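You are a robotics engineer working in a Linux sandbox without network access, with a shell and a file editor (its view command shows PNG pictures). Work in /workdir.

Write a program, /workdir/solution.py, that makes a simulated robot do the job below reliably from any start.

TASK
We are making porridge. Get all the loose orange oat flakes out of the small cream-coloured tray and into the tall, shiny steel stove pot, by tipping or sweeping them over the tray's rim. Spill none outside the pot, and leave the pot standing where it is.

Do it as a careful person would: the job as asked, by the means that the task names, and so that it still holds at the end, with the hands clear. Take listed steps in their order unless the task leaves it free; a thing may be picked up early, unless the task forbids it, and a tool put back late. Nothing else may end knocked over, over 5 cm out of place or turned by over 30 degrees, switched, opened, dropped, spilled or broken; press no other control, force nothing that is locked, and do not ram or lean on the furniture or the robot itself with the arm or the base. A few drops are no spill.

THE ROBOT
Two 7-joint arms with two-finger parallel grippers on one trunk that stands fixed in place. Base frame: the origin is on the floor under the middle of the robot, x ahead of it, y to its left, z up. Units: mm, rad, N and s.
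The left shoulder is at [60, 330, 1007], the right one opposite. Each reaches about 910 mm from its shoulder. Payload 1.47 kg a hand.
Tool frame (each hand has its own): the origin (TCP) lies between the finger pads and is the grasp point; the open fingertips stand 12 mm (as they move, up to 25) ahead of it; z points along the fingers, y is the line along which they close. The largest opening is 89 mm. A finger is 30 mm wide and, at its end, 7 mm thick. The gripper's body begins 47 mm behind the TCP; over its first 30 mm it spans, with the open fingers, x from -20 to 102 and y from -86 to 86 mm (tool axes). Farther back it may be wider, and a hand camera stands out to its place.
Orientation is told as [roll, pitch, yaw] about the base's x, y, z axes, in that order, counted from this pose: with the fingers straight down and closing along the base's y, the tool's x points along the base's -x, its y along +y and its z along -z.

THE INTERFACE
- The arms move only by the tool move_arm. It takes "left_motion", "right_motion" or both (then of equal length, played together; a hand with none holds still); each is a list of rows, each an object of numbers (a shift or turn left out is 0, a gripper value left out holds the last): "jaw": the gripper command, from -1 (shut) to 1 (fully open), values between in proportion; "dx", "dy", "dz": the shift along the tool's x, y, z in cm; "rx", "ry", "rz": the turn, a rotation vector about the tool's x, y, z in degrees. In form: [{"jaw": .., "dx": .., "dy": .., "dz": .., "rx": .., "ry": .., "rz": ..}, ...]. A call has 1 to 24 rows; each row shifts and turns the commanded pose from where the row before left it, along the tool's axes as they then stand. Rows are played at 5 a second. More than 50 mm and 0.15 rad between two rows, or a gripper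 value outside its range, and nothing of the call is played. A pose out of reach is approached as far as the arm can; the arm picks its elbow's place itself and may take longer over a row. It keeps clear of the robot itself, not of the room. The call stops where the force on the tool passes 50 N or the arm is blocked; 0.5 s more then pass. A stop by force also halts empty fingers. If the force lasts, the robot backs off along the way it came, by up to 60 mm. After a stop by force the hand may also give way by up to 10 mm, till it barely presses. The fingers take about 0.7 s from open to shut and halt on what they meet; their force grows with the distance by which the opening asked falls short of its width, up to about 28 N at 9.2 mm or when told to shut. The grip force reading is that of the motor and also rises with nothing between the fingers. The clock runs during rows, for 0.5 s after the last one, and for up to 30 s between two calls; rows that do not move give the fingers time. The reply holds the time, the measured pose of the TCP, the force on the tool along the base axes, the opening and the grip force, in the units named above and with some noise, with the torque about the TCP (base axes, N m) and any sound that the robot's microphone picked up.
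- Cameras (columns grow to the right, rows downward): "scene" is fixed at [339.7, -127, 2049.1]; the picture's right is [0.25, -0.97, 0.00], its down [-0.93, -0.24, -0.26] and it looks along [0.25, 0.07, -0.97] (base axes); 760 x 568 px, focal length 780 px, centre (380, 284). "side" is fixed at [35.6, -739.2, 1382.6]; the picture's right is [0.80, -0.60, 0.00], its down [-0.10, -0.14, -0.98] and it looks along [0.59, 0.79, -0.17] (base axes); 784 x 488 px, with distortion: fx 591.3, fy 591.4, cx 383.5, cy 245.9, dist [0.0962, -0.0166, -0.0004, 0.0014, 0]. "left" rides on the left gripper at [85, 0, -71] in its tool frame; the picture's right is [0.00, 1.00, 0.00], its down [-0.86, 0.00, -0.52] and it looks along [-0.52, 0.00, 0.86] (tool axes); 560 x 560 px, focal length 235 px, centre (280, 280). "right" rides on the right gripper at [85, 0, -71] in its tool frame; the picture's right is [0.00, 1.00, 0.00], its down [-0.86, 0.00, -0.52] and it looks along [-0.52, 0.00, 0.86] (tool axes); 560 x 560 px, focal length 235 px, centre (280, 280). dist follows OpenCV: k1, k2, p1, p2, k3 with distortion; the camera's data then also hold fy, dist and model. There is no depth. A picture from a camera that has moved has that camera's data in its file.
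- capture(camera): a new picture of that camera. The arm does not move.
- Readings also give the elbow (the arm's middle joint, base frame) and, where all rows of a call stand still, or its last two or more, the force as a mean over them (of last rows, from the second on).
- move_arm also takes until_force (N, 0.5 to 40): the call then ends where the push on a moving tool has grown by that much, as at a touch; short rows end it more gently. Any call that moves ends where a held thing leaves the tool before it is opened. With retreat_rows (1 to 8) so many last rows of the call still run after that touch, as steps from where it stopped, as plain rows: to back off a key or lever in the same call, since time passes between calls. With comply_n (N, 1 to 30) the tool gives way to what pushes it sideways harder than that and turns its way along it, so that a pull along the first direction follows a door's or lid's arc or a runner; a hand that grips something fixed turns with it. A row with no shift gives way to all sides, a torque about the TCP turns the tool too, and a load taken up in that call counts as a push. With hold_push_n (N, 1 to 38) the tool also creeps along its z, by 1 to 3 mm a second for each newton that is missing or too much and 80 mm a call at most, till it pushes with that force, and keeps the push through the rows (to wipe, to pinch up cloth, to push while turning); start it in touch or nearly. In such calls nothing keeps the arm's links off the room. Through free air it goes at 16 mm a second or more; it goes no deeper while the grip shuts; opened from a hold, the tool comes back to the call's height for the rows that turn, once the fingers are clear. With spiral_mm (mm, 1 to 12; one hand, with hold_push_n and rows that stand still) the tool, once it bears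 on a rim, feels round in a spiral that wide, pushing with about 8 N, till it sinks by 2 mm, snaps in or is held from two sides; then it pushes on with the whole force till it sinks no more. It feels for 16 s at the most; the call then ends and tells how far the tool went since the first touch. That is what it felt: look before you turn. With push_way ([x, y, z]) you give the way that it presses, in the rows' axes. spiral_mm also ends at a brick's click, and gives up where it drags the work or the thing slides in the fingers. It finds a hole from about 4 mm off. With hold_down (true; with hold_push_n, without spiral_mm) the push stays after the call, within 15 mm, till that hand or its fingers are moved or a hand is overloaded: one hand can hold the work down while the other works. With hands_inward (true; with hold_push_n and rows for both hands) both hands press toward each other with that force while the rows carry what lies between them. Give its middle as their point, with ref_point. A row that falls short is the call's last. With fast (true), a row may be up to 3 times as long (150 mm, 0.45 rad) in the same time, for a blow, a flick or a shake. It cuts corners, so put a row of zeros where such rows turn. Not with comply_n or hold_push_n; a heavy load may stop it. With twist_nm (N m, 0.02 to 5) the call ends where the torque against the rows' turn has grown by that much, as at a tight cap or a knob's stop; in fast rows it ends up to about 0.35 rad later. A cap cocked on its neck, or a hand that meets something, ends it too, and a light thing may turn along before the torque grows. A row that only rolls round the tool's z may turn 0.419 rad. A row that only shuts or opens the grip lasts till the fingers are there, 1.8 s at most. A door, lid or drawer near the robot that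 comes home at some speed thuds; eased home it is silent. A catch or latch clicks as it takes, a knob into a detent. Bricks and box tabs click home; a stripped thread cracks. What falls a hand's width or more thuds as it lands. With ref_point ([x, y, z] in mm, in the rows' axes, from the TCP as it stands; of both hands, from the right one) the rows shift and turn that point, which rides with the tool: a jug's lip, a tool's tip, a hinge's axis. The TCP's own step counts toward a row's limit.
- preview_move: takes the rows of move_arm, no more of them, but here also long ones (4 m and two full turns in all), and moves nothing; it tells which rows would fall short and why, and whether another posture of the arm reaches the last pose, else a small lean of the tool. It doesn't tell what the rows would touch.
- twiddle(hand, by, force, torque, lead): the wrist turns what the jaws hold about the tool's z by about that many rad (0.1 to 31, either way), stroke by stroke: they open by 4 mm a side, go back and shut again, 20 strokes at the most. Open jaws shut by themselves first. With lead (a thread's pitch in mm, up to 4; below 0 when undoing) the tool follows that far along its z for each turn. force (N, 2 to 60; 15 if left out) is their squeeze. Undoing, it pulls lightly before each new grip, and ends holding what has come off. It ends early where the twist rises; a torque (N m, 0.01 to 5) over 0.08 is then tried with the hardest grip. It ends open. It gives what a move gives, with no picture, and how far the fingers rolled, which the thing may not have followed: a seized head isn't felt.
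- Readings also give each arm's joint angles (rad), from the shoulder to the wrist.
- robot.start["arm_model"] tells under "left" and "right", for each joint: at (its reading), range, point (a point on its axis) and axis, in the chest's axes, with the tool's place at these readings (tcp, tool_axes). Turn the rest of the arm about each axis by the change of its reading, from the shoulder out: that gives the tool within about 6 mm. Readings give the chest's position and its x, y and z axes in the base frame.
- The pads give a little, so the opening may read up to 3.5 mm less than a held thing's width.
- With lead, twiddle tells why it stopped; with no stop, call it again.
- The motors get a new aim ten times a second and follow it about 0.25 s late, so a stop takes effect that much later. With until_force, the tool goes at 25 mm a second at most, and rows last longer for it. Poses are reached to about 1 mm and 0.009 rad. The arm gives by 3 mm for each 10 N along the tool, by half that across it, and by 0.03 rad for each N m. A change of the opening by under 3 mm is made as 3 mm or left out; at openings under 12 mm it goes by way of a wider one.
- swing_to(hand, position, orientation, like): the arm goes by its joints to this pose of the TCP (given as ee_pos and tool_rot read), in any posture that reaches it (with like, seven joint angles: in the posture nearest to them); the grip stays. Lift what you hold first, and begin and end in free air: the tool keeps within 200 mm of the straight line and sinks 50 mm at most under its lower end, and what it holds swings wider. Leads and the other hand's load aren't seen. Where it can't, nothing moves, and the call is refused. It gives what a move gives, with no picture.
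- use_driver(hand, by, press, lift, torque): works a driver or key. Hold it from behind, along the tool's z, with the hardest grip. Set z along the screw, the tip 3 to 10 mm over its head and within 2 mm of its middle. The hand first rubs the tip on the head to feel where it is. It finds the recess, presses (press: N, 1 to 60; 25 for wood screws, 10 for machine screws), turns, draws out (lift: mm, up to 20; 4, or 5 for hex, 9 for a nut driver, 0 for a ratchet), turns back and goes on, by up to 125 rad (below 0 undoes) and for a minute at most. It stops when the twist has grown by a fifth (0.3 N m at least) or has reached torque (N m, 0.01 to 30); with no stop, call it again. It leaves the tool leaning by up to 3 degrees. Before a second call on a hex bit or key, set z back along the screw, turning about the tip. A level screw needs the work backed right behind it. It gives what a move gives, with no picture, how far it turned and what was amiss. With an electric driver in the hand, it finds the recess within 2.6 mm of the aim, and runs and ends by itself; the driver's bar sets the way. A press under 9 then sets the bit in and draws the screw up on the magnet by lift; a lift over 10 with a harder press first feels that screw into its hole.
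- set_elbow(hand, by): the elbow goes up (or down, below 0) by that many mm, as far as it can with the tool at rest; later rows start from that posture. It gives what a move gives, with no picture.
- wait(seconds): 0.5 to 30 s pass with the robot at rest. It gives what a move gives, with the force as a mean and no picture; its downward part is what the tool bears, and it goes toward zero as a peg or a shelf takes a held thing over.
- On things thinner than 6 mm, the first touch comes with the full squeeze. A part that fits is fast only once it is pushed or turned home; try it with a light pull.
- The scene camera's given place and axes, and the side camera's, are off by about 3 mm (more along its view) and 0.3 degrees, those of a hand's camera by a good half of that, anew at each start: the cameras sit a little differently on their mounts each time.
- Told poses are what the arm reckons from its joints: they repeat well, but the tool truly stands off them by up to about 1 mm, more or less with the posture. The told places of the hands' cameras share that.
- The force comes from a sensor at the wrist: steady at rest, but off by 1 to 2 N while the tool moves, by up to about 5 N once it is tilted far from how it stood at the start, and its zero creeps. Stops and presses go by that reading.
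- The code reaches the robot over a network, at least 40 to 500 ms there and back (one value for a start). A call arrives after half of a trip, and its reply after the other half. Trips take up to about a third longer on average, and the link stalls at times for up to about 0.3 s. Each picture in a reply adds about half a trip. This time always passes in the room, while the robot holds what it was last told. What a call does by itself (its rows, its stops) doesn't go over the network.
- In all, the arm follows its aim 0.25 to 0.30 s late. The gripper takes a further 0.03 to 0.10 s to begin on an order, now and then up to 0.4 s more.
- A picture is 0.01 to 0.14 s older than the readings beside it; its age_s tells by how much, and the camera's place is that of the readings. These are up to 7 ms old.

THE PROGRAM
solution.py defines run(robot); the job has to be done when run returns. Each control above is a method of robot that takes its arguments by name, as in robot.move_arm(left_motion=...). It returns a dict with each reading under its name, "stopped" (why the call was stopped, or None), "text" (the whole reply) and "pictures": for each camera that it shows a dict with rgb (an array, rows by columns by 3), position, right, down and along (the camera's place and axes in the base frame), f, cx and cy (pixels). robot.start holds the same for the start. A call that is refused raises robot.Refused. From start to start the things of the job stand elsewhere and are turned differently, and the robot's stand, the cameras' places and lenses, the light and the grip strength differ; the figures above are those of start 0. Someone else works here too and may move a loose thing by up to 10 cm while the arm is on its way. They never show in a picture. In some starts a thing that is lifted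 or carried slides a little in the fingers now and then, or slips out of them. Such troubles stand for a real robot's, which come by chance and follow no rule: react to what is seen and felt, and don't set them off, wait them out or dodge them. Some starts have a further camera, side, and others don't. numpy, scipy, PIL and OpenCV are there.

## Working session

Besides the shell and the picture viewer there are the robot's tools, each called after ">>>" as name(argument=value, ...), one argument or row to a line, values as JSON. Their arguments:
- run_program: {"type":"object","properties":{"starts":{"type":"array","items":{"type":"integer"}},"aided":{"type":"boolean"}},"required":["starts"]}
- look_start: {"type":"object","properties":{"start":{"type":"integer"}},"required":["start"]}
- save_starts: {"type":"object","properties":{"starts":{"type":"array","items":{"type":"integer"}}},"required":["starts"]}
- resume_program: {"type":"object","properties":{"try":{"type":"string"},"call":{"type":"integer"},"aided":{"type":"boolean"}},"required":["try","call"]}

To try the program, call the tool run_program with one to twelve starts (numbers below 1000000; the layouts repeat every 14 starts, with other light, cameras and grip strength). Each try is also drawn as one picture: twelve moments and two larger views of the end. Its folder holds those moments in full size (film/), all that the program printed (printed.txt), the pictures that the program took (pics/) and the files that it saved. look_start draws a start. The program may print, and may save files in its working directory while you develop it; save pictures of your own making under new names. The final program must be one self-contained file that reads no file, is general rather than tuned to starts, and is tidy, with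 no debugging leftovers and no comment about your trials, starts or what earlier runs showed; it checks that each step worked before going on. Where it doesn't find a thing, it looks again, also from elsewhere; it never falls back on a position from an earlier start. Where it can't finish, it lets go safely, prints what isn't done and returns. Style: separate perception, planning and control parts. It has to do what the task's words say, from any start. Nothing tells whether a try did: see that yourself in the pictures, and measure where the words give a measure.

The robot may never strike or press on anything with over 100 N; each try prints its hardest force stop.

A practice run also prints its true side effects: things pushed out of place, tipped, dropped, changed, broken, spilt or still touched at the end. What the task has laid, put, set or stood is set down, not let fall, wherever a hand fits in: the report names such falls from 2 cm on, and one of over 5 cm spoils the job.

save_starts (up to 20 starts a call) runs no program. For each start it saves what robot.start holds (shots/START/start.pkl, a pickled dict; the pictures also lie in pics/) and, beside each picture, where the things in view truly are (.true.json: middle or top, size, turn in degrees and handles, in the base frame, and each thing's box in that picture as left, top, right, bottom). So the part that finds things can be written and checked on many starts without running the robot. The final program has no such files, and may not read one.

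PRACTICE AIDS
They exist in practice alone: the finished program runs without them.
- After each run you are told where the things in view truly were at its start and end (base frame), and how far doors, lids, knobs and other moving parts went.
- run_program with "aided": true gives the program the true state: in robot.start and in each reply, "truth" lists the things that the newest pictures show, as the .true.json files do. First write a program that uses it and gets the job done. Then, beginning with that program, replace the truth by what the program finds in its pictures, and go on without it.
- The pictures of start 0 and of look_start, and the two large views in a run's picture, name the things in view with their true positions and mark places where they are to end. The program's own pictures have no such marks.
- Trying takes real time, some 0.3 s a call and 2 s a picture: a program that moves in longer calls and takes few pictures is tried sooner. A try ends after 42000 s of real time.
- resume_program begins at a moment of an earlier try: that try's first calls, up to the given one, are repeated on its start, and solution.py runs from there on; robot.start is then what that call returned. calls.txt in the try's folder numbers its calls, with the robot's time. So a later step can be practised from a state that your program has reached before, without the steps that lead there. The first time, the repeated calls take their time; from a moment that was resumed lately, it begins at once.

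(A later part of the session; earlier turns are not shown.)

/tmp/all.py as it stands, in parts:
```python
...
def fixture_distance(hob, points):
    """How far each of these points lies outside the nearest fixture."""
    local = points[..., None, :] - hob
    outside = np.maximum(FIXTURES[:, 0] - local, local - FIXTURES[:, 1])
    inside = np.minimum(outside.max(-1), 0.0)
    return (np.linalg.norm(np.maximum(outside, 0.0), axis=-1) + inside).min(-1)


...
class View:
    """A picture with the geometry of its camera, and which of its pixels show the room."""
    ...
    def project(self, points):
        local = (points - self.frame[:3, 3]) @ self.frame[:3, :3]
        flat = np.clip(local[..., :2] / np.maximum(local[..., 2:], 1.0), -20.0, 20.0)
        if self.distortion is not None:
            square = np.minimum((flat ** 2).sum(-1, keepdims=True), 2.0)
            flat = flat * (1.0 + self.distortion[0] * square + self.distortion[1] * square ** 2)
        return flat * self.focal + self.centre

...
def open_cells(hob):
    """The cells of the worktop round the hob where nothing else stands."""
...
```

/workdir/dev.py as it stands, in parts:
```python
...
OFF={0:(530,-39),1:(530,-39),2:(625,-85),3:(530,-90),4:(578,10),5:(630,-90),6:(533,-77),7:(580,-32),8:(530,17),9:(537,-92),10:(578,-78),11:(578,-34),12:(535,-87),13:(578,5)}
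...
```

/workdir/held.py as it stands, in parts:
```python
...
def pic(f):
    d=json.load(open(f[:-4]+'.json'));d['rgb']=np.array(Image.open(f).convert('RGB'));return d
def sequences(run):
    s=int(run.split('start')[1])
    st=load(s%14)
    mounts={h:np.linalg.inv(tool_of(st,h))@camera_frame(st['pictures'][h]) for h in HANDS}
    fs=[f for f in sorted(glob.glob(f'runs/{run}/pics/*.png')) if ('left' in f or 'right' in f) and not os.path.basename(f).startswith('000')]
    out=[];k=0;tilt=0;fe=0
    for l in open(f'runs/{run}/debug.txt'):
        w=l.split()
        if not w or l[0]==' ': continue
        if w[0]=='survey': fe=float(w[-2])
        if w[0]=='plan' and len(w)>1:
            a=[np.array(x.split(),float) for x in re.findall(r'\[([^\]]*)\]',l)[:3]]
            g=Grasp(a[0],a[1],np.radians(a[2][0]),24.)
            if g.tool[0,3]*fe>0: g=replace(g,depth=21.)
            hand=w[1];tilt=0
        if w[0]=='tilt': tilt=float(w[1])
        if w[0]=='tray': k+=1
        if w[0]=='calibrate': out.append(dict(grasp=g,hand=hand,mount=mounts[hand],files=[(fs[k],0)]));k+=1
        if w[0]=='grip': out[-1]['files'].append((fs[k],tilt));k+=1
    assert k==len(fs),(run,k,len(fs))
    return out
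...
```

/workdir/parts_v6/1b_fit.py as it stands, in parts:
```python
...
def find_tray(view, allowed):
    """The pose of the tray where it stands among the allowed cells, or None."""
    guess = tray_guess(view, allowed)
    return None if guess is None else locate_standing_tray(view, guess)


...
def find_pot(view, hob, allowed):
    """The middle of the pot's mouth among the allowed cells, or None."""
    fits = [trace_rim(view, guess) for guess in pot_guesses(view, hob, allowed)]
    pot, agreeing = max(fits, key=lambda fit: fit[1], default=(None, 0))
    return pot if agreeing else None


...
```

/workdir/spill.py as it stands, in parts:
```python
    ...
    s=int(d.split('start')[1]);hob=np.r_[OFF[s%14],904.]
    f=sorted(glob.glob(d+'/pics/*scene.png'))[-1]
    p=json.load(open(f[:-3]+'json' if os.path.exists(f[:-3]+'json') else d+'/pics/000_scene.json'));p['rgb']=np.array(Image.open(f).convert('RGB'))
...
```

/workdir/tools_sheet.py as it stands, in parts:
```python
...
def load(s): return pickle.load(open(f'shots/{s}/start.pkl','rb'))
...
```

View /workdir/v.png

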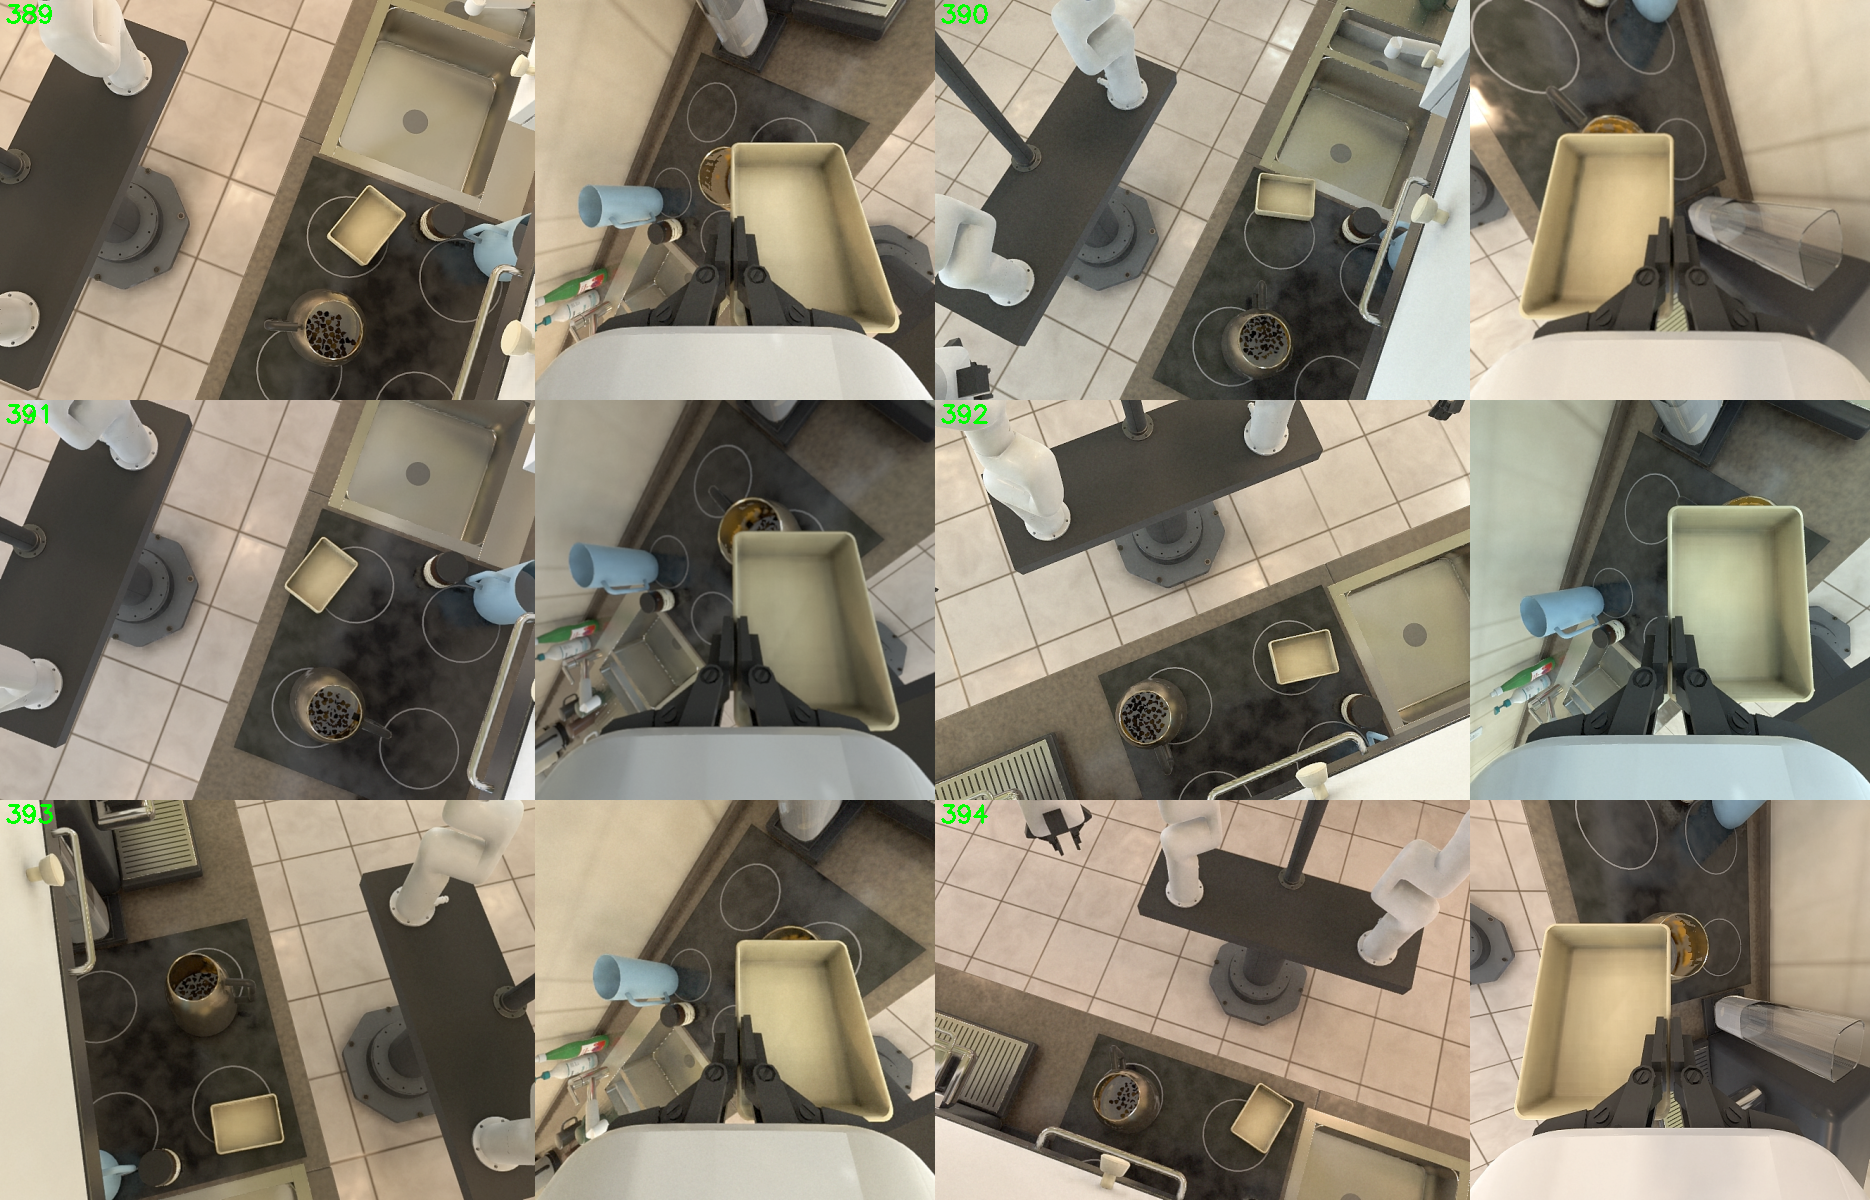

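View /workdir/v1.png

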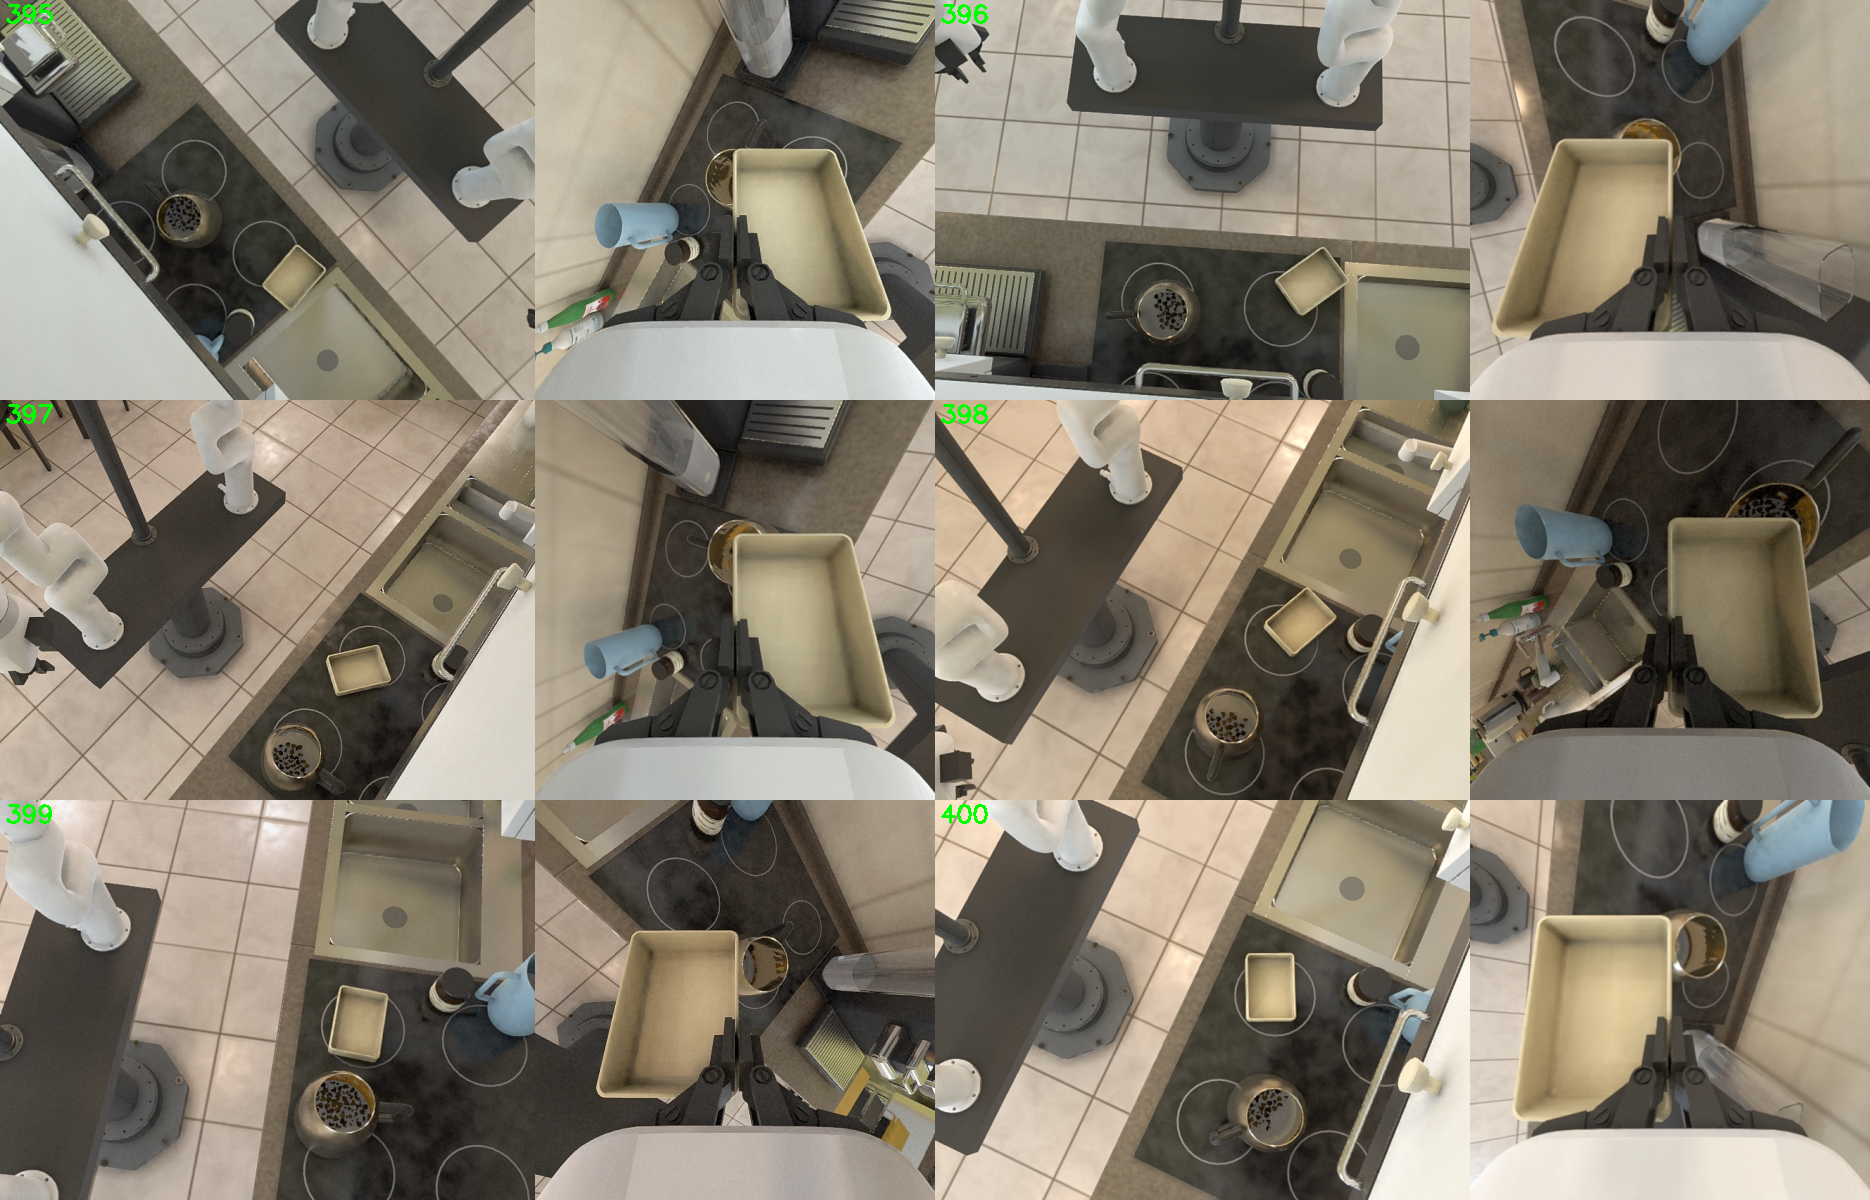

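```bash
cd /workdir && cat t39.py && python3 t39.py runs/028_start400
```

```text
from held import *
run=sys.argv[1];s=int(run.split('start')[1]);d=f'runs/{run}/pics/'
p0=json.load(open(d+'000_scene.json'));fs=sorted(glob.glob(d+'*scene.png'));ims=[];hob=None
src=open('parts/1b_fit.py').read();a=src.index('def find_strays');b=src.index('def trace_rim')
exec(src[a:b].replace('def find_strays','def raw').replace('return places[fixture_distance(hob, sight_lines).min(0) > 15.0]','return places, fixture_distance(hob, sight_lines).min(0)'))
for f in (fs[0],fs[-1]):
    p=dict(p0);p['rgb']=np.array(Image.open(f).convert('RGB'));v=View(p)
    hob=find_hob([v]) if hob is None else hob
    t=find_tray(v,open_cells(hob));pot=find_pot(v,hob,open_cells(hob))
    for h in (hob,np.r_[OFF[s%14],904.]):
        P,D=raw(v,h,pot,t);print(f,h,(P-h).round(),D.round(),DEBUG['patches'])
    im=cv2.imread(f)
    for q in P: cv2.circle(im,tuple(v.project(q).astype(int).tolist()),16,(0,255,0),1)
    ims.append(im)
cv2.imwrite('w.png',np.hstack(ims))Traceback (most recent call last):
  File "/workdir/t39.py", line 3, in <module>
    p0=json.load(open(d+'000_scene.json'));fs=sorted(glob.glob(d+'*scene.png'));ims=[];hob=None
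                 ~~~~^^^^^^^^^^^^^^^^^^^^
FileNotFoundError: [Errno 2] No such file or directory: 'runs/runs/028_start400/pics/000_scene.json'
```

```bash
cd /workdir && cat > t40.py <<'EOF'
from held import *
run=sys.argv[1];n=int(sys.argv[2]);s=int(run.split('start')[1]);d=f'runs/{run}'
src=open('parts/1b_fit.py').read();a=src.index('def find_strays');b=src.index('def trace_rim')
exec(src[a:b].replace('def find_strays','def raw').replace('return places[fixture_distance(hob, sight_lines).min(0) > 15.0]','return places'))
hob=np.r_[OFF[s%14],904.]
f=sorted(glob.glob(d+'/pics/*scene.png'))[-1]
p=json.load(open(d+'/pics/000_scene.json'));p['rgb']=np.array(Image.open(f).convert('RGB'))
v=View(p);tray=find_tray(v,open_cells(hob));pot=find_pot(v,hob,open_cells(hob))
hs=[g for g in sorted(glob.glob(d+'/pics/*.png')) if ('left' in g or 'right' in g) and '/000' not in g]
k=int(np.argmin([json.load(open(g[:-3]+'json'))['along'][2]*-1 for g in hs]))
after=[g for g in hs[k+1:] if json.load(open(g[:-3]+'json'))['along'][2]<-0.3]
g=after[n-1];w=View(pic(g));P=raw(w,hob,pot,tray);print(g,P)
im=cv2.resize(cv2.imread(g),None,fx=1.6,fy=1.6);sc=cv2.resize(cv2.imread(f),None,fx=896/568,fy=896/568)
for q in P:
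    cv2.circle(im,tuple((w.project(q)*1.6).astype(int).tolist()),22,(0,255,0),1)
    cv2.circle(sc,tuple((v.project(q)*896/568).astype(int).tolist()),22,(0,255,0),1)
cv2.imwrite('w.png',np.hstack([im,sc[:896]]))
EOF
python3 t40.py 028_start400 2
```

```text
runs/028_start400/pics/078_right.png [[582. 142. 904.]]
```

View /workdir/w.png

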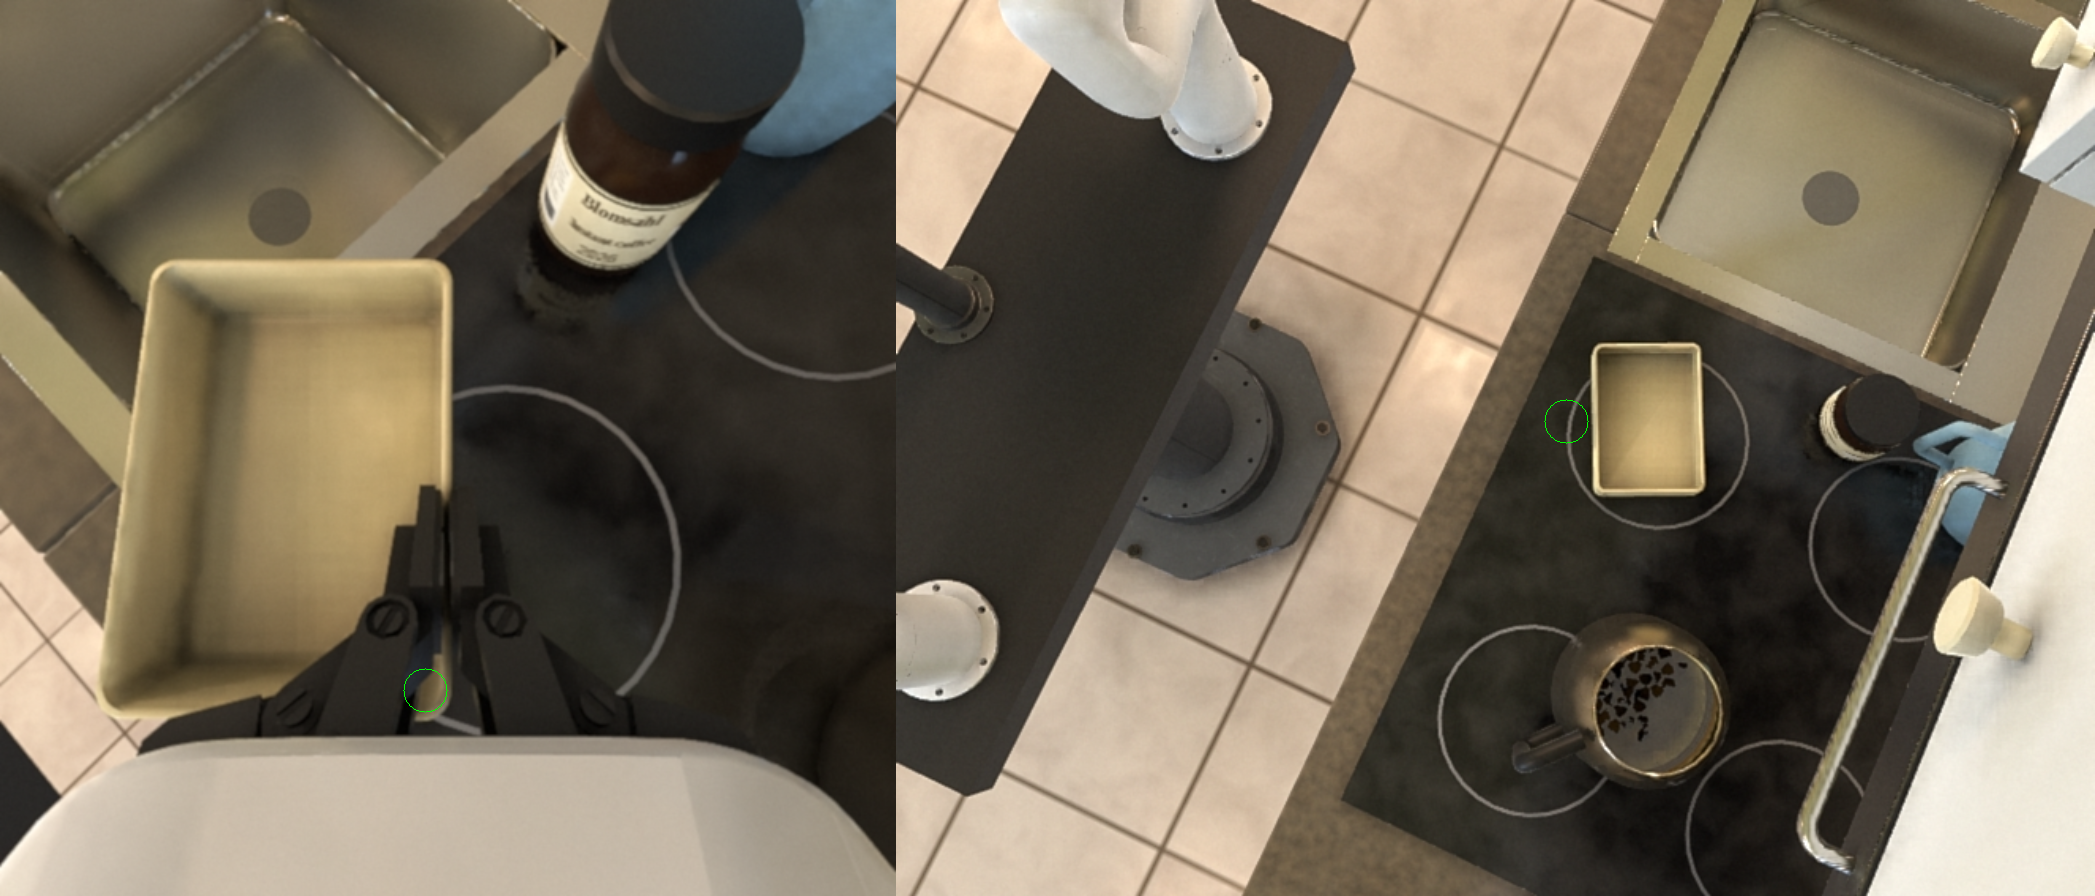

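```bash
cd /workdir && sed -n 520,1000p solution.py
```

```text
def follow_pot(view, hob, expected):
    """The middle of the pot's mouth: where it is expected if a rim is seen there, else nearby; or None."""
    pot, agreeing = trace_rim(view, expected)
    if agreeing and np.linalg.norm(pot - expected) < 9.0:
        return pot
    return find_pot(view, hob, cells_near(expected, 130.0))


# ======================================================================================
# Planning
# ======================================================================================

class Arm:
    """The kinematics of one arm, for many postures at a time."""

    def __init__(self, start, hand):
        self.hand = hand
        model = start["arm_model"][hand]
        chest = pose(np.array(start["chest axes"]).T, start["chest position"])
        axes = np.array(model["axis"]) @ chest[:3, :3].T
        tool_axes = Rotation.from_matrix(np.array(model["tool_axes"]).T).as_matrix()
        self.axes = axes / np.linalg.norm(axes, axis=1, keepdims=True)
        self.points = carry(chest, model["point"])
        self.tool = chest @ pose(tool_axes, model["tcp"])
        self.zero = np.array(model["at"])
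        self.low, self.high = np.array(model["range"]).T
        self.shoulder = self.points[1]

    def forward(self, q):
        """The tool's poses, and a point on each joint's axis and that axis, for postures (n, 7)."""
        rotation, shift = np.tile(np.eye(3), (len(q), 1, 1)), np.zeros((len(q), 3))
        points, axes = [], []
        for i in range(7):
            points.append(rotation @ self.points[i] + shift)
            axes.append(rotation @ self.axes[i])
            rotation = rotation @ turn(self.axes[i], q[:, i] - self.zero[i])
            shift = points[-1] - rotation @ self.points[i]
        return pose(rotation, shift) @ self.tool, np.stack(points, 1), np.stack(axes, 1)

    def follow(self, q, target, rounds=4):
        """Move postures by the least joint motion to the targets; also gives what is missed, in mm."""
        lever = 250.0
        for remaining in range(rounds, -1, -1):
            tool, points, axes = self.forward(q)
            twist = rotvec(target[..., :3, :3] @ np.swapaxes(tool[:, :3, :3], 1, 2))
            error = np.c_[(target[..., :3, 3] - tool[:, :3, 3]) / lever, twist]
            if not remaining:
                return q, np.linalg.norm(error, axis=1) * lever, points
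            rows = np.concatenate([np.cross(axes, tool[:, None, :3, 3] - points) / lever, axes], 2)
            normal = np.swapaxes(rows, 1, 2) @ rows + 0.003 * np.eye(6)
            step = (rows @ np.linalg.solve(normal, error[..., None]))[..., 0]
            step /= np.maximum(1.0, np.abs(step).max(1, keepdims=True) / 0.5)
            q = np.clip(q + step, self.low, self.high)

    def slack(self, q):
        """How far the nearest joint is from its limit, a stretched elbow counting as one."""
        return np.minimum(np.minimum(q - self.low, self.high - q).min(1), q[:, 3] - 0.55)


# Balls (x, y, z, radius) round the hand, in the tool's frame.
HAND_BALLS = np.array([
    (0, 0, 0, 16), (0, 45, -50, 22), (0, -45, -50, 22), (0, 25, -80, 33), (0, -25, -80, 33),
    (0, 15, -120, 40), (0, -15, -120, 40), (0, 0, -165, 42), (0, 0, -210, 42), (0, 0, -250, 46),
    (-42, 0, -102, 26), (92, 0, -83, 25), (58, 0, -110, 14),
], float)
TRAY_POINTS = np.vstack([tray_outline(spacing=40.0, z=z)[0][::2] for z in (0.0, -TRAY_HEIGHT)])
WRIST = np.array([(0.0, 0.0, -247.0)])
EASY_REACH = 670.0
FULL_REACH = 720.0

FINGER_TIP = 25.0
FINGER_HALF = 16.0
HOVER = 45.0
SKIM = 12.0
STAGING_COST = 2.5
AT_HOME = 35.0    # how far a corner of the tray may end from where it was

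# The flakes lie still up to the aiming tilt, and stay in the tray well beyond the dipping tilt.
AIM_TILT, DIP_TILT, CENTRED_TILT, FULL_TILT = np.radians([35.0, 55.0, 70.0, 135.0])

# Flakes that come from the far end line the long wall, and run down it only where it is this much steeper.
SWAY = np.radians(10.0)


@dataclass(frozen=True)
class Room:
    """What the arm has to keep clear of."""
    hob: np.ndarray
    pot: np.ndarray

    @property
    def carry_height(self):
        """The height of the tray's rim at which it passes well over the pot."""
        return self.pot[2] + TRAY_HEIGHT + 35.0

    def pot_distance(self, points):
        """The distance to the pot, with its handle taken to point any way."""
        out = np.linalg.norm(points[..., :2] - self.pot[:2], axis=-1)[..., None] - (POT_MOUTH + 3.0, POT_HANDLE)
        over = points[..., 2:] - self.pot[2] + (0.0, HANDLE_DROP)
        return (np.hypot(np.maximum(out, 0.0), np.maximum(over, 0.0)) + np.minimum(np.maximum(out, over), 0.0)).min(-1)

    def pot_gap(self, trays):
        return self.pot_distance(carry(trays, TRAY_POINTS)).min(-1)

    def clearance(self, tool, joints):
        """The least gap between the room and the hand or forearm, for each of many postures."""
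        share = np.array([0.0, 0.25, 0.5, 0.75, 1.0])[:, None]
        forearm = joints[:, None, 4] * (1.0 - share) + joints[:, None, 3] * share
        centres = np.concatenate([carry(tool, HAND_BALLS[:, :3]), forearm], 1)
        radii = np.r_[HAND_BALLS[:, 3], 70.0, 75.0, 70.0, 65.0, 80.0]
        gaps = [fixture_distance(self.hob, centres), self.pot_distance(centres), centres[..., 2] - WORKTOP_Z]
        return (np.minimum.reduce(gaps) - radii).min(1)


@dataclass(frozen=True)
class Grasp:
    """A pinch on one wall: its outward normal, the way the fingers point along it, their lean and depth."""
    normal: np.ndarray
    ahead: np.ndarray
    lean: float
    depth: float

    @property
    def site(self):
        """Which wall it takes, and from which end."""
        return (*self.normal, *self.ahead)

    @property
    def tool(self):
        """The tool's pose in the tray's frame."""
        sin, cos = np.sin(self.lean), np.cos(self.lean)
        x, z = cos * self.ahead + sin * UP, sin * self.ahead - cos * UP
        across, along = np.abs(self.normal[:2]) @ TRAY_HALF, np.abs(self.ahead[:2]) @ TRAY_HALF
        from_end = 40.0
        place = (self.normal * (across - TRAY_WALL / 2.0) - self.ahead * (along - from_end)
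                 + UP * (FINGER_TIP * cos + FINGER_HALF * sin - self.depth))
        return pose(np.c_[x, np.cross(z, x), z], place)


def finger_depth(grip):
    """How far the fingers reach down the tray's wall, with the tool at grip in the tray's frame."""
    return -carry(grip, box_corners((-FINGER_HALF, FINGER_HALF), (0.0,), (FINGER_TIP,)))[:, 2].min()


@dataclass(frozen=True)
class Pour:
    """A way to tip the tray over one corner.

    sway is how much steeper than the short wall the long one is made while the tray passes upright.
    heading is the way the corner points in the room at the aiming tilt, and swing is how far
    the tray turns about the pot's axis from there till full tilt.
    """
    corner: np.ndarray
    sway: float
    heading: float
    swing: float

    @property
    def lip(self):
        """The point of the rim that the flakes run over, in the tray's frame."""
        return np.r_[self.corner * (TRAY_HALF - TRAY_WALL - 0.5), 0.0]

    def profile(self, tilts):
        """The tray's poses about the pot's mouth, for a heading of zero: over it, then as deep in as is safe."""
        leeway = 7.0
        slants = np.pi / 4.0 - self.sway * np.interp(np.degrees(tilts), [76.0, 92.0, 112.0], [0.0, 1.0, 0.0])
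        downhill = np.arctan2(self.corner[1] * np.sin(slants), self.corner[0] * np.cos(slants))
        rotation = turn((0, 1, 0), tilts) @ turn(UP, -downhill)
        ahead = np.interp(np.degrees(tilts), [60.0, 90.0, 140.0], [6.0, 4.0, -10.0])
        shell = np.vstack([tray_outline(spacing=2.0, z=z)[0] for z in np.linspace(0.0, -TRAY_HEIGHT, 8)])
        points = carry(pose(rotation, np.c_[ahead, 0.0 * ahead, 0.0 * ahead]), shell - self.lip)
        inward = np.maximum(POT_MOUTH - np.linalg.norm(points[..., :2], axis=-1), 0.0)
        needed = np.sqrt(np.maximum(leeway ** 2 - inward ** 2, 0.0)) - points[..., 2]
        dipped = np.where(inward < leeway, needed, -np.inf).max(1)
        clear = np.interp(tilts, [AIM_TILT, DIP_TILT], [35.0, 15.0]) - points[..., 2].min(1)
        height = dipped + (clear - dipped) * np.interp(np.degrees(tilts), [55, 78, 120, 150], [1.0, 0.0, 0.0, 1.0])
        return pose(rotation, np.c_[ahead, 0.0 * ahead, height] - rotation @ self.lip)

    def headings(self, tilts):
        return self.heading + self.swing * np.clip((tilts - AIM_TILT) / (FULL_TILT - AIM_TILT), 0.0, 1.0)

    def poses(self, pot, tilts):
        """The tray's poses in the room at these tilts."""
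        return pose(turn(UP, self.headings(tilts)), pot) @ self.profile(tilts)


@dataclass(frozen=True)
class Plan:
    """One hand takes the tray, turning by roll about the upright on its way, and pours or moves it to a goal."""
    hand: str
    grasp: Grasp
    roll: float
    cost: float
    pour: Pour = None
    goal: np.ndarray = None


def tool_heading(tool):
    """Where the line along which the fingers close points, seen from above."""
    return np.arctan2(tool[..., 1, 1], tool[..., 0, 1])


def spin_between(start, goal, near=0.0):
    """The turn about the upright from one pose of the tool to another, the way round that is nearest to near."""
    return near + wrap(tool_heading(goal) - tool_heading(start) - near)


def blend(start, goal, spin, count):
    """Poses after start up to goal, (count, ..., 4, 4), that turn by spin about the upright on the way."""
    start, goal = np.broadcast_arrays(start, goal)
    rest = rotvec(goal[..., :3, :3] @ np.swapaxes(turn(UP, spin) @ start[..., :3, :3], -1, -2))
    return np.array([
        pose(Rotation.from_rotvec(rest * s).as_matrix() @ turn(UP, spin * s) @ start[..., :3, :3],
             start[..., :3, 3] * (1.0 - s) + goal[..., :3, 3] * s)
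        for s in np.arange(1, count + 1) / count])


def drawn_in(arm, tools, share=1.0):
    """Poses in free air, drawn level toward the shoulder by this share of what it takes to reach them with ease."""
    wrist = carry(tools, WRIST)[..., 0, :] - arm.shoulder
    allowed = np.sqrt(np.maximum(EASY_REACH ** 2 - wrist[..., 2] ** 2, 200.0 ** 2))
    excess = np.maximum(1.0 - allowed / np.linalg.norm(wrist[..., :2], axis=-1), 0.0) * share
    return shifted(tools, -excess[..., None] * wrist * (1.0, 1.0, 0.0))


def lift_path(arm, room, held):
    """The tool's way from its hold on the standing tray up to above the pot's height."""
    hover = shifted(held, UP * HOVER)
    raised = drawn_in(arm, shifted(held, UP * (room.carry_height - WORKTOP_Z - TRAY_HEIGHT)))
    return [hover, *blend(hover, raised, 0.0, 3)]


def skim_path(tray, goal):
    """The tray's way from one place on the worktop to another, just above it."""
    return shifted(blend(tray, goal, wrap(heading_of(goal) - heading_of(tray)), 8), UP * SKIM)


def pour_path(arm, trays, tilts, grip):
    """The tool's poses for these poses of the tray, (..., tilts, 4, 4), with the tool at grip in the tray's frame."""
    return drawn_in(arm, trays @ grip, np.interp(tilts, [DIP_TILT, CENTRED_TILT], [1.0, 0.0]))


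def crossing(arm, start, goal, spin):
    """The way through free air between two poses."""
    path = blend(start, goal, spin, 10)
    path[:-1] = drawn_in(arm, path[:-1])
    return path


class Trial:
    """Follows many paths of one arm at once and keeps the worst that each has met."""

    def __init__(self, arm, room, postures):
        self.arm, self.room, self.q = arm, room, postures
        self.slack = np.full(len(postures), np.inf)
        self.clearance = np.full(len(postures), np.inf)
        self.missed = np.zeros(len(postures))

    def follow(self, path, grip=None):
        for target in path:
            target = np.broadcast_to(target, (len(self.q), 4, 4))
            self.q, missed, joints = self.arm.follow(self.q, target, 3)
            self.slack = np.minimum(self.slack, self.arm.slack(self.q))
            self.missed = np.maximum(self.missed, missed)
            if self.room is not None:
                self.clearance = np.minimum(self.clearance, self.room.clearance(target, joints))
            if grip is not None:
                tray = carry(target @ np.linalg.inv(grip), TRAY_POINTS)
                self.clearance = np.minimum(self.clearance, fixture_distance(self.room.hob, tray).min(1))
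        return self

    def pick(self, index):
        chosen = Trial(self.arm, self.room, self.q[index])
        chosen.slack, chosen.clearance, chosen.missed = self.slack[index], self.clearance[index], self.missed[index]
        return chosen

    @property
    def cost(self):
        cost = (8.0 * np.maximum(0.45 - self.slack, 0.0) ** 2 / 0.45 ** 2
                + 6.0 * np.maximum(22.0 - self.clearance, 0.0) ** 2 / 22.0 ** 2)
        return np.where((self.missed < 6.0) & (self.clearance > 2.0) & (self.slack > 0.03), cost, np.inf)


def free_way(arm, posture, goal):
    """The way to a pose high over the worktop, turning whichever way round suits the joints, and its cost."""
    tool = arm.forward(posture[None])[0][0]
    spin = spin_between(tool, goal)
    spins = np.array([spin, spin - np.copysign(2.0 * np.pi, spin)])
    paths = crossing(arm, np.stack([tool, tool]), goal, spins)
    costs = Trial(arm, None, np.tile(posture, (2, 1))).follow(paths).cost + 0.3 * np.abs(spins)
    return paths[:, np.argmin(costs)], costs.min()


def parking_way(arm, posture):
    """The way to a rest beside the trunk, with the hand's camera turned toward the hob as far as the wrist likes."""
    side = np.sign(arm.shoulder[1])
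    ways = []
    for away in np.radians([0, 30, -30, 60, -60, 90, -90]):
        goal = pose(turn(UP, away - 0.7 * side) @ FINGERS_DOWN, arm.shoulder + (280.0, 130.0 * side, 300.0))
        path, cost = free_way(arm, posture, goal)
        ways.append((cost + 0.6 * abs(away), path))
    return min(ways, key=lambda way: way[0])[1]


def lookout_way(arm, posture):
    """The way to a place over the hob's front from which the hand's camera looks down on it."""
    side = np.sign(arm.shoulder[1])
    leaning = turn(UP, -0.3 * side) @ turn((0, 1, 0), -0.8) @ turn(UP, np.pi) @ FINGERS_DOWN
    return free_way(arm, posture, pose(leaning, (600.0, 130.0 * side - 40.0, 1210.0)))[0]


def landing_place(arm, posture, room, wanted, grip):
    """The place nearest to the wanted one where the hand, now high, can set the tray down."""
    offsets = sorted(product(np.arange(-90.0, 91.0, 15.0), repeat=2), key=lambda offset: np.hypot(*offset))
    places = standing_tray(*(wanted[:2, 3] + offsets).T, np.full(len(offsets), heading_of(wanted)))
    way_up = lift_path(arm, room, places @ grip)
    trial = Trial(arm, None, np.tile(posture, (len(places), 1))).follow(free_way(arm, posture, way_up[-1][0])[0])
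    trial.room = room
    trial.follow([*way_up[::-1], places @ grip], grip)
    usable = np.isfinite(trial.cost) & (room.pot_gap(places) > -8.0) & (places[:, 0, 3] > room.hob[0] + 15.0)
    return places[np.argmax(usable)]


def grasp_options(flake_end):
    for normal, side, lean in product([(1, 0, 0), (-1, 0, 0), (0, 1, 0), (0, -1, 0)], (1, -1), (25, 40, 48, 55)):
        grasp = Grasp(np.array(normal, float), side * np.cross(UP, normal), np.radians(lean), 24.0)
        yield replace(grasp, depth=21.0) if grasp.tool[0, 3] * flake_end > 0.0 else grasp


def preference(grasp, corner, flake_end):
    """The cost of what makes a pour less sure, whatever the arm's posture.

    The corner beside the grip brings the hand close to the pot's rim, so it is the last resort.
    """
    short_wall = abs(grasp.normal[0]) > 0.5
    beside_grip = corner @ grasp.normal[:2] > 0.0
    far_slide = corner[0] != flake_end
    grip_in_flakes = grasp.tool[0, 3] * flake_end > 0.0
    if short_wall and beside_grip:
        return np.inf
    return 3.5 * short_wall + 0.7 * far_slide + 0.5 * grip_in_flakes + 6.0 * beside_grip


def plan_pours(trial, tool, grasp, grip, flake_end):
    """The pours, each after its cost, for a hand that holds the tray high where the trial's one path ends."""
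    arm, room = trial.arm, trial.room
    tilts = np.r_[AIM_TILT, DIP_TILT, np.linspace(CENTRED_TILT, FULL_TILT, 7)]
    for side in (1.0, -1.0):
        corner = (grasp.ahead + side * grasp.normal)[:2]
        doubt = preference(grasp, corner, flake_end)
        sway = 0.0 if corner[0] == flake_end else SWAY
        pours = [Pour(corner, sway, *np.radians(turns)) for turns in product(range(-180, 180, 12), range(-75, 76, 25))]
        trays = pose(turn(UP, [pour.headings(tilts) for pour in pours]), room.pot) @ pours[0].profile(tilts)
        paths = pour_path(arm, trays, tilts, grip)
        stretch = np.linalg.norm(carry(paths, WRIST)[..., 0, :] - arm.shoulder, axis=-1).max(1)
        near = np.flatnonzero(stretch < FULL_REACH)
        if np.isfinite(doubt) and len(near):
            paths = np.swapaxes(paths[near], 0, 1)
            spins = spin_between(tool, paths[0])
            branches = trial.pick(np.zeros(len(near), int)).follow(crossing(arm, tool, paths[0], spins), grip)
            costs = branches.follow(paths[1:], grip).cost
            for k in np.flatnonzero(np.isfinite(costs)):
                pour = pours[near[k]]
                yield costs[k] + doubt + 0.3 * abs(spins[k]) + 0.4 * abs(pour.swing), pour


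def cheapest(plans):
    return min(plans, key=lambda plan: plan.cost, default=None)


class Planner:
    """Finds ways to move and to empty the tray, from the arms' present postures."""

    def __init__(self, arms, postures, room, flake_end, setbacks):
        self.arms, self.postures, self.room = arms, postures, room
        self.flake_end, self.setbacks = flake_end, setbacks

    def reluctance(self, arm, grasp, roll):
        """The cost of a long roll of the wrist, and of a hold with which something has gone wrong."""
        return 0.1 * abs(roll) + 0.8 * self.setbacks.count((arm.hand, grasp.site))

    def holds(self, arm, tray):
        """The grasps that this arm can take on the standing tray, each with its roll and its trial so far."""
        posture = self.postures[arm.hand]
        tool = arm.forward(posture[None])[0][0]
        grasps = list(grasp_options(self.flake_end)) * 2
        held = tray @ np.array([grasp.tool for grasp in grasps])
        roll = spin_between(tool, held)
        roll[len(roll) // 2:] -= 2.0 * np.pi * np.sign(roll[len(roll) // 2:])
        way_up = lift_path(arm, self.room, held)
        trial = Trial(arm, self.room, np.tile(posture, (len(grasps), 1)))
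        trial.follow(crossing(arm, tool, way_up[-1], roll)).follow([*way_up[::-1], held])
        return [(grasps[k], roll[k], trial.pick([k])) for k in np.flatnonzero(np.isfinite(trial.cost))]

    def pouring(self, tray):
        """The best plan to pour from where the tray stands, or None."""
        plans = []
        for arm in self.arms.values() if self.room.pot_gap(tray) > 0.0 else ():
            for grasp, roll, trial in self.holds(arm, tray):
                way_up = lift_path(arm, self.room, tray @ grasp.tool)
                for cost, pour in plan_pours(trial.follow(way_up), way_up[-1], grasp, grasp.tool, self.flake_end):
                    plans.append(Plan(arm.hand, grasp, roll, cost + self.reluctance(arm, grasp, roll), pour=pour))
        return cheapest(plans)

    def transfers(self, tray, goals):
        """For each of these places that the tray can be moved to, low over the worktop, the best plan to do so."""
        spins = wrap(heading_of(goals) - heading_of(tray))
        trays = skim_path(tray, goals)
        at_ends = np.minimum(self.room.pot_gap(goals), self.room.pot_gap(tray))
        on_the_way = self.room.pot_gap(trays).min(0)
        passes = on_the_way > np.clip(at_ends - 6.0, POT_BELLY + 8.0 - POT_HANDLE, 0.0)
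        efforts = 0.3 * np.abs(spins) + 0.1 * np.maximum(10.0 - on_the_way, 0.0)
        plans = [[] for _ in goals]
        for arm in self.arms.values():
            for grasp, roll, trial in self.holds(arm, tray):
                held = goals @ grasp.tool
                branches = trial.pick(np.zeros(len(goals), int)).follow(trays @ grasp.tool, grasp.tool)
                branches.follow([held, *lift_path(arm, self.room, held)])
                costs = branches.cost + efforts + self.reluctance(arm, grasp, roll)
                for k in np.flatnonzero(np.isfinite(costs) & passes):
                    plans[k].append(Plan(arm.hand, grasp, roll, costs[k], goal=goals[k]))
        return [cheapest(options) for options in plans if options]

    def returning(self, tray, home):
        """The best plan to move the tray back to its home, or as near as makes no matter; or None."""
        shifts, turns = np.arange(-20.0, 21.0, 10.0), np.radians([-12.0, 0.0, 12.0])
        nearby = [nudged(home, (x, y, 0.0, 0.0, 0.0, angle)) for x, y, angle in product(shifts, shifts, turns)]
        moves = self.transfers(tray, np.array([goal for goal in nearby if tray_shift(goal, home) < AT_HOME - 6.0]))
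        return cheapest(replace(move, cost=move.cost + 0.15 * tray_shift(move.goal, home)) for move in moves)

    def staging(self, tray, step):
        """The best plan to move the tray to where a step is easy to take, with the cost of both; or None."""
        goals = []
        for arm, x, y, flip in product(self.arms.values(), (90.0, 140.0), np.arange(-220.0, 221.0, 40.0), (0.0, np.pi)):
            place = self.room.hob[:2] + (x, y)
            away = place - arm.shoulder[:2]
            goal = standing_tray(*place, np.arctan2(away[1], away[0]) + flip)
            if self.room.pot_gap(goal) > 35.0 and np.linalg.norm(away) < 830.0 and self.reaches_pot(arm):
                goals.append(goal)
        moves = sorted(self.transfers(tray, np.array(goals)), key=lambda plan: plan.cost) if goals else []
        plans = []
        for move in moves[:6]:
            following = step(move.goal)
            if following is not None:
                plans.append(replace(move, cost=move.cost + following.cost))
        return cheapest(plans)

    def reaches_pot(self, arm):
        """Whether this arm is about as near to the pot as the nearer of the two."""
        distances = {hand: np.linalg.norm(self.room.pot - other.shoulder) for hand, other in self.arms.items()}
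        return distances[arm.hand] < min(distances.values()) + 30.0

    def next_step(self, tray, step):
        """Take a step at once where that is easy enough, else move the tray first; None if neither can be done.

        step gives the best plan from any place of the tray, or None.
        """
        plans = [step(tray)]
        if plans[0] is None or plans[0].cost > STAGING_COST + 1.5:
            staging = self.staging(tray, step)
            plans.append(staging and replace(staging, cost=staging.cost + STAGING_COST))
        return cheapest(plan for plan in plans if plan is not None)


# ======================================================================================
# Control
# ======================================================================================

MAX_ROWS = 24
MAX_OPENING = 89.0

# The longest shift and turn of one row.
BRISK = (40.0, 0.12)
STEADY = (20.0, 0.07)
SKIMMING = (12.0, 0.06)
GENTLE = (5.0, 0.03)
SLOW = (5.0, 0.02)
TRICKLE = (3.0, 0.012)


def tool_of(readings, hand):
```

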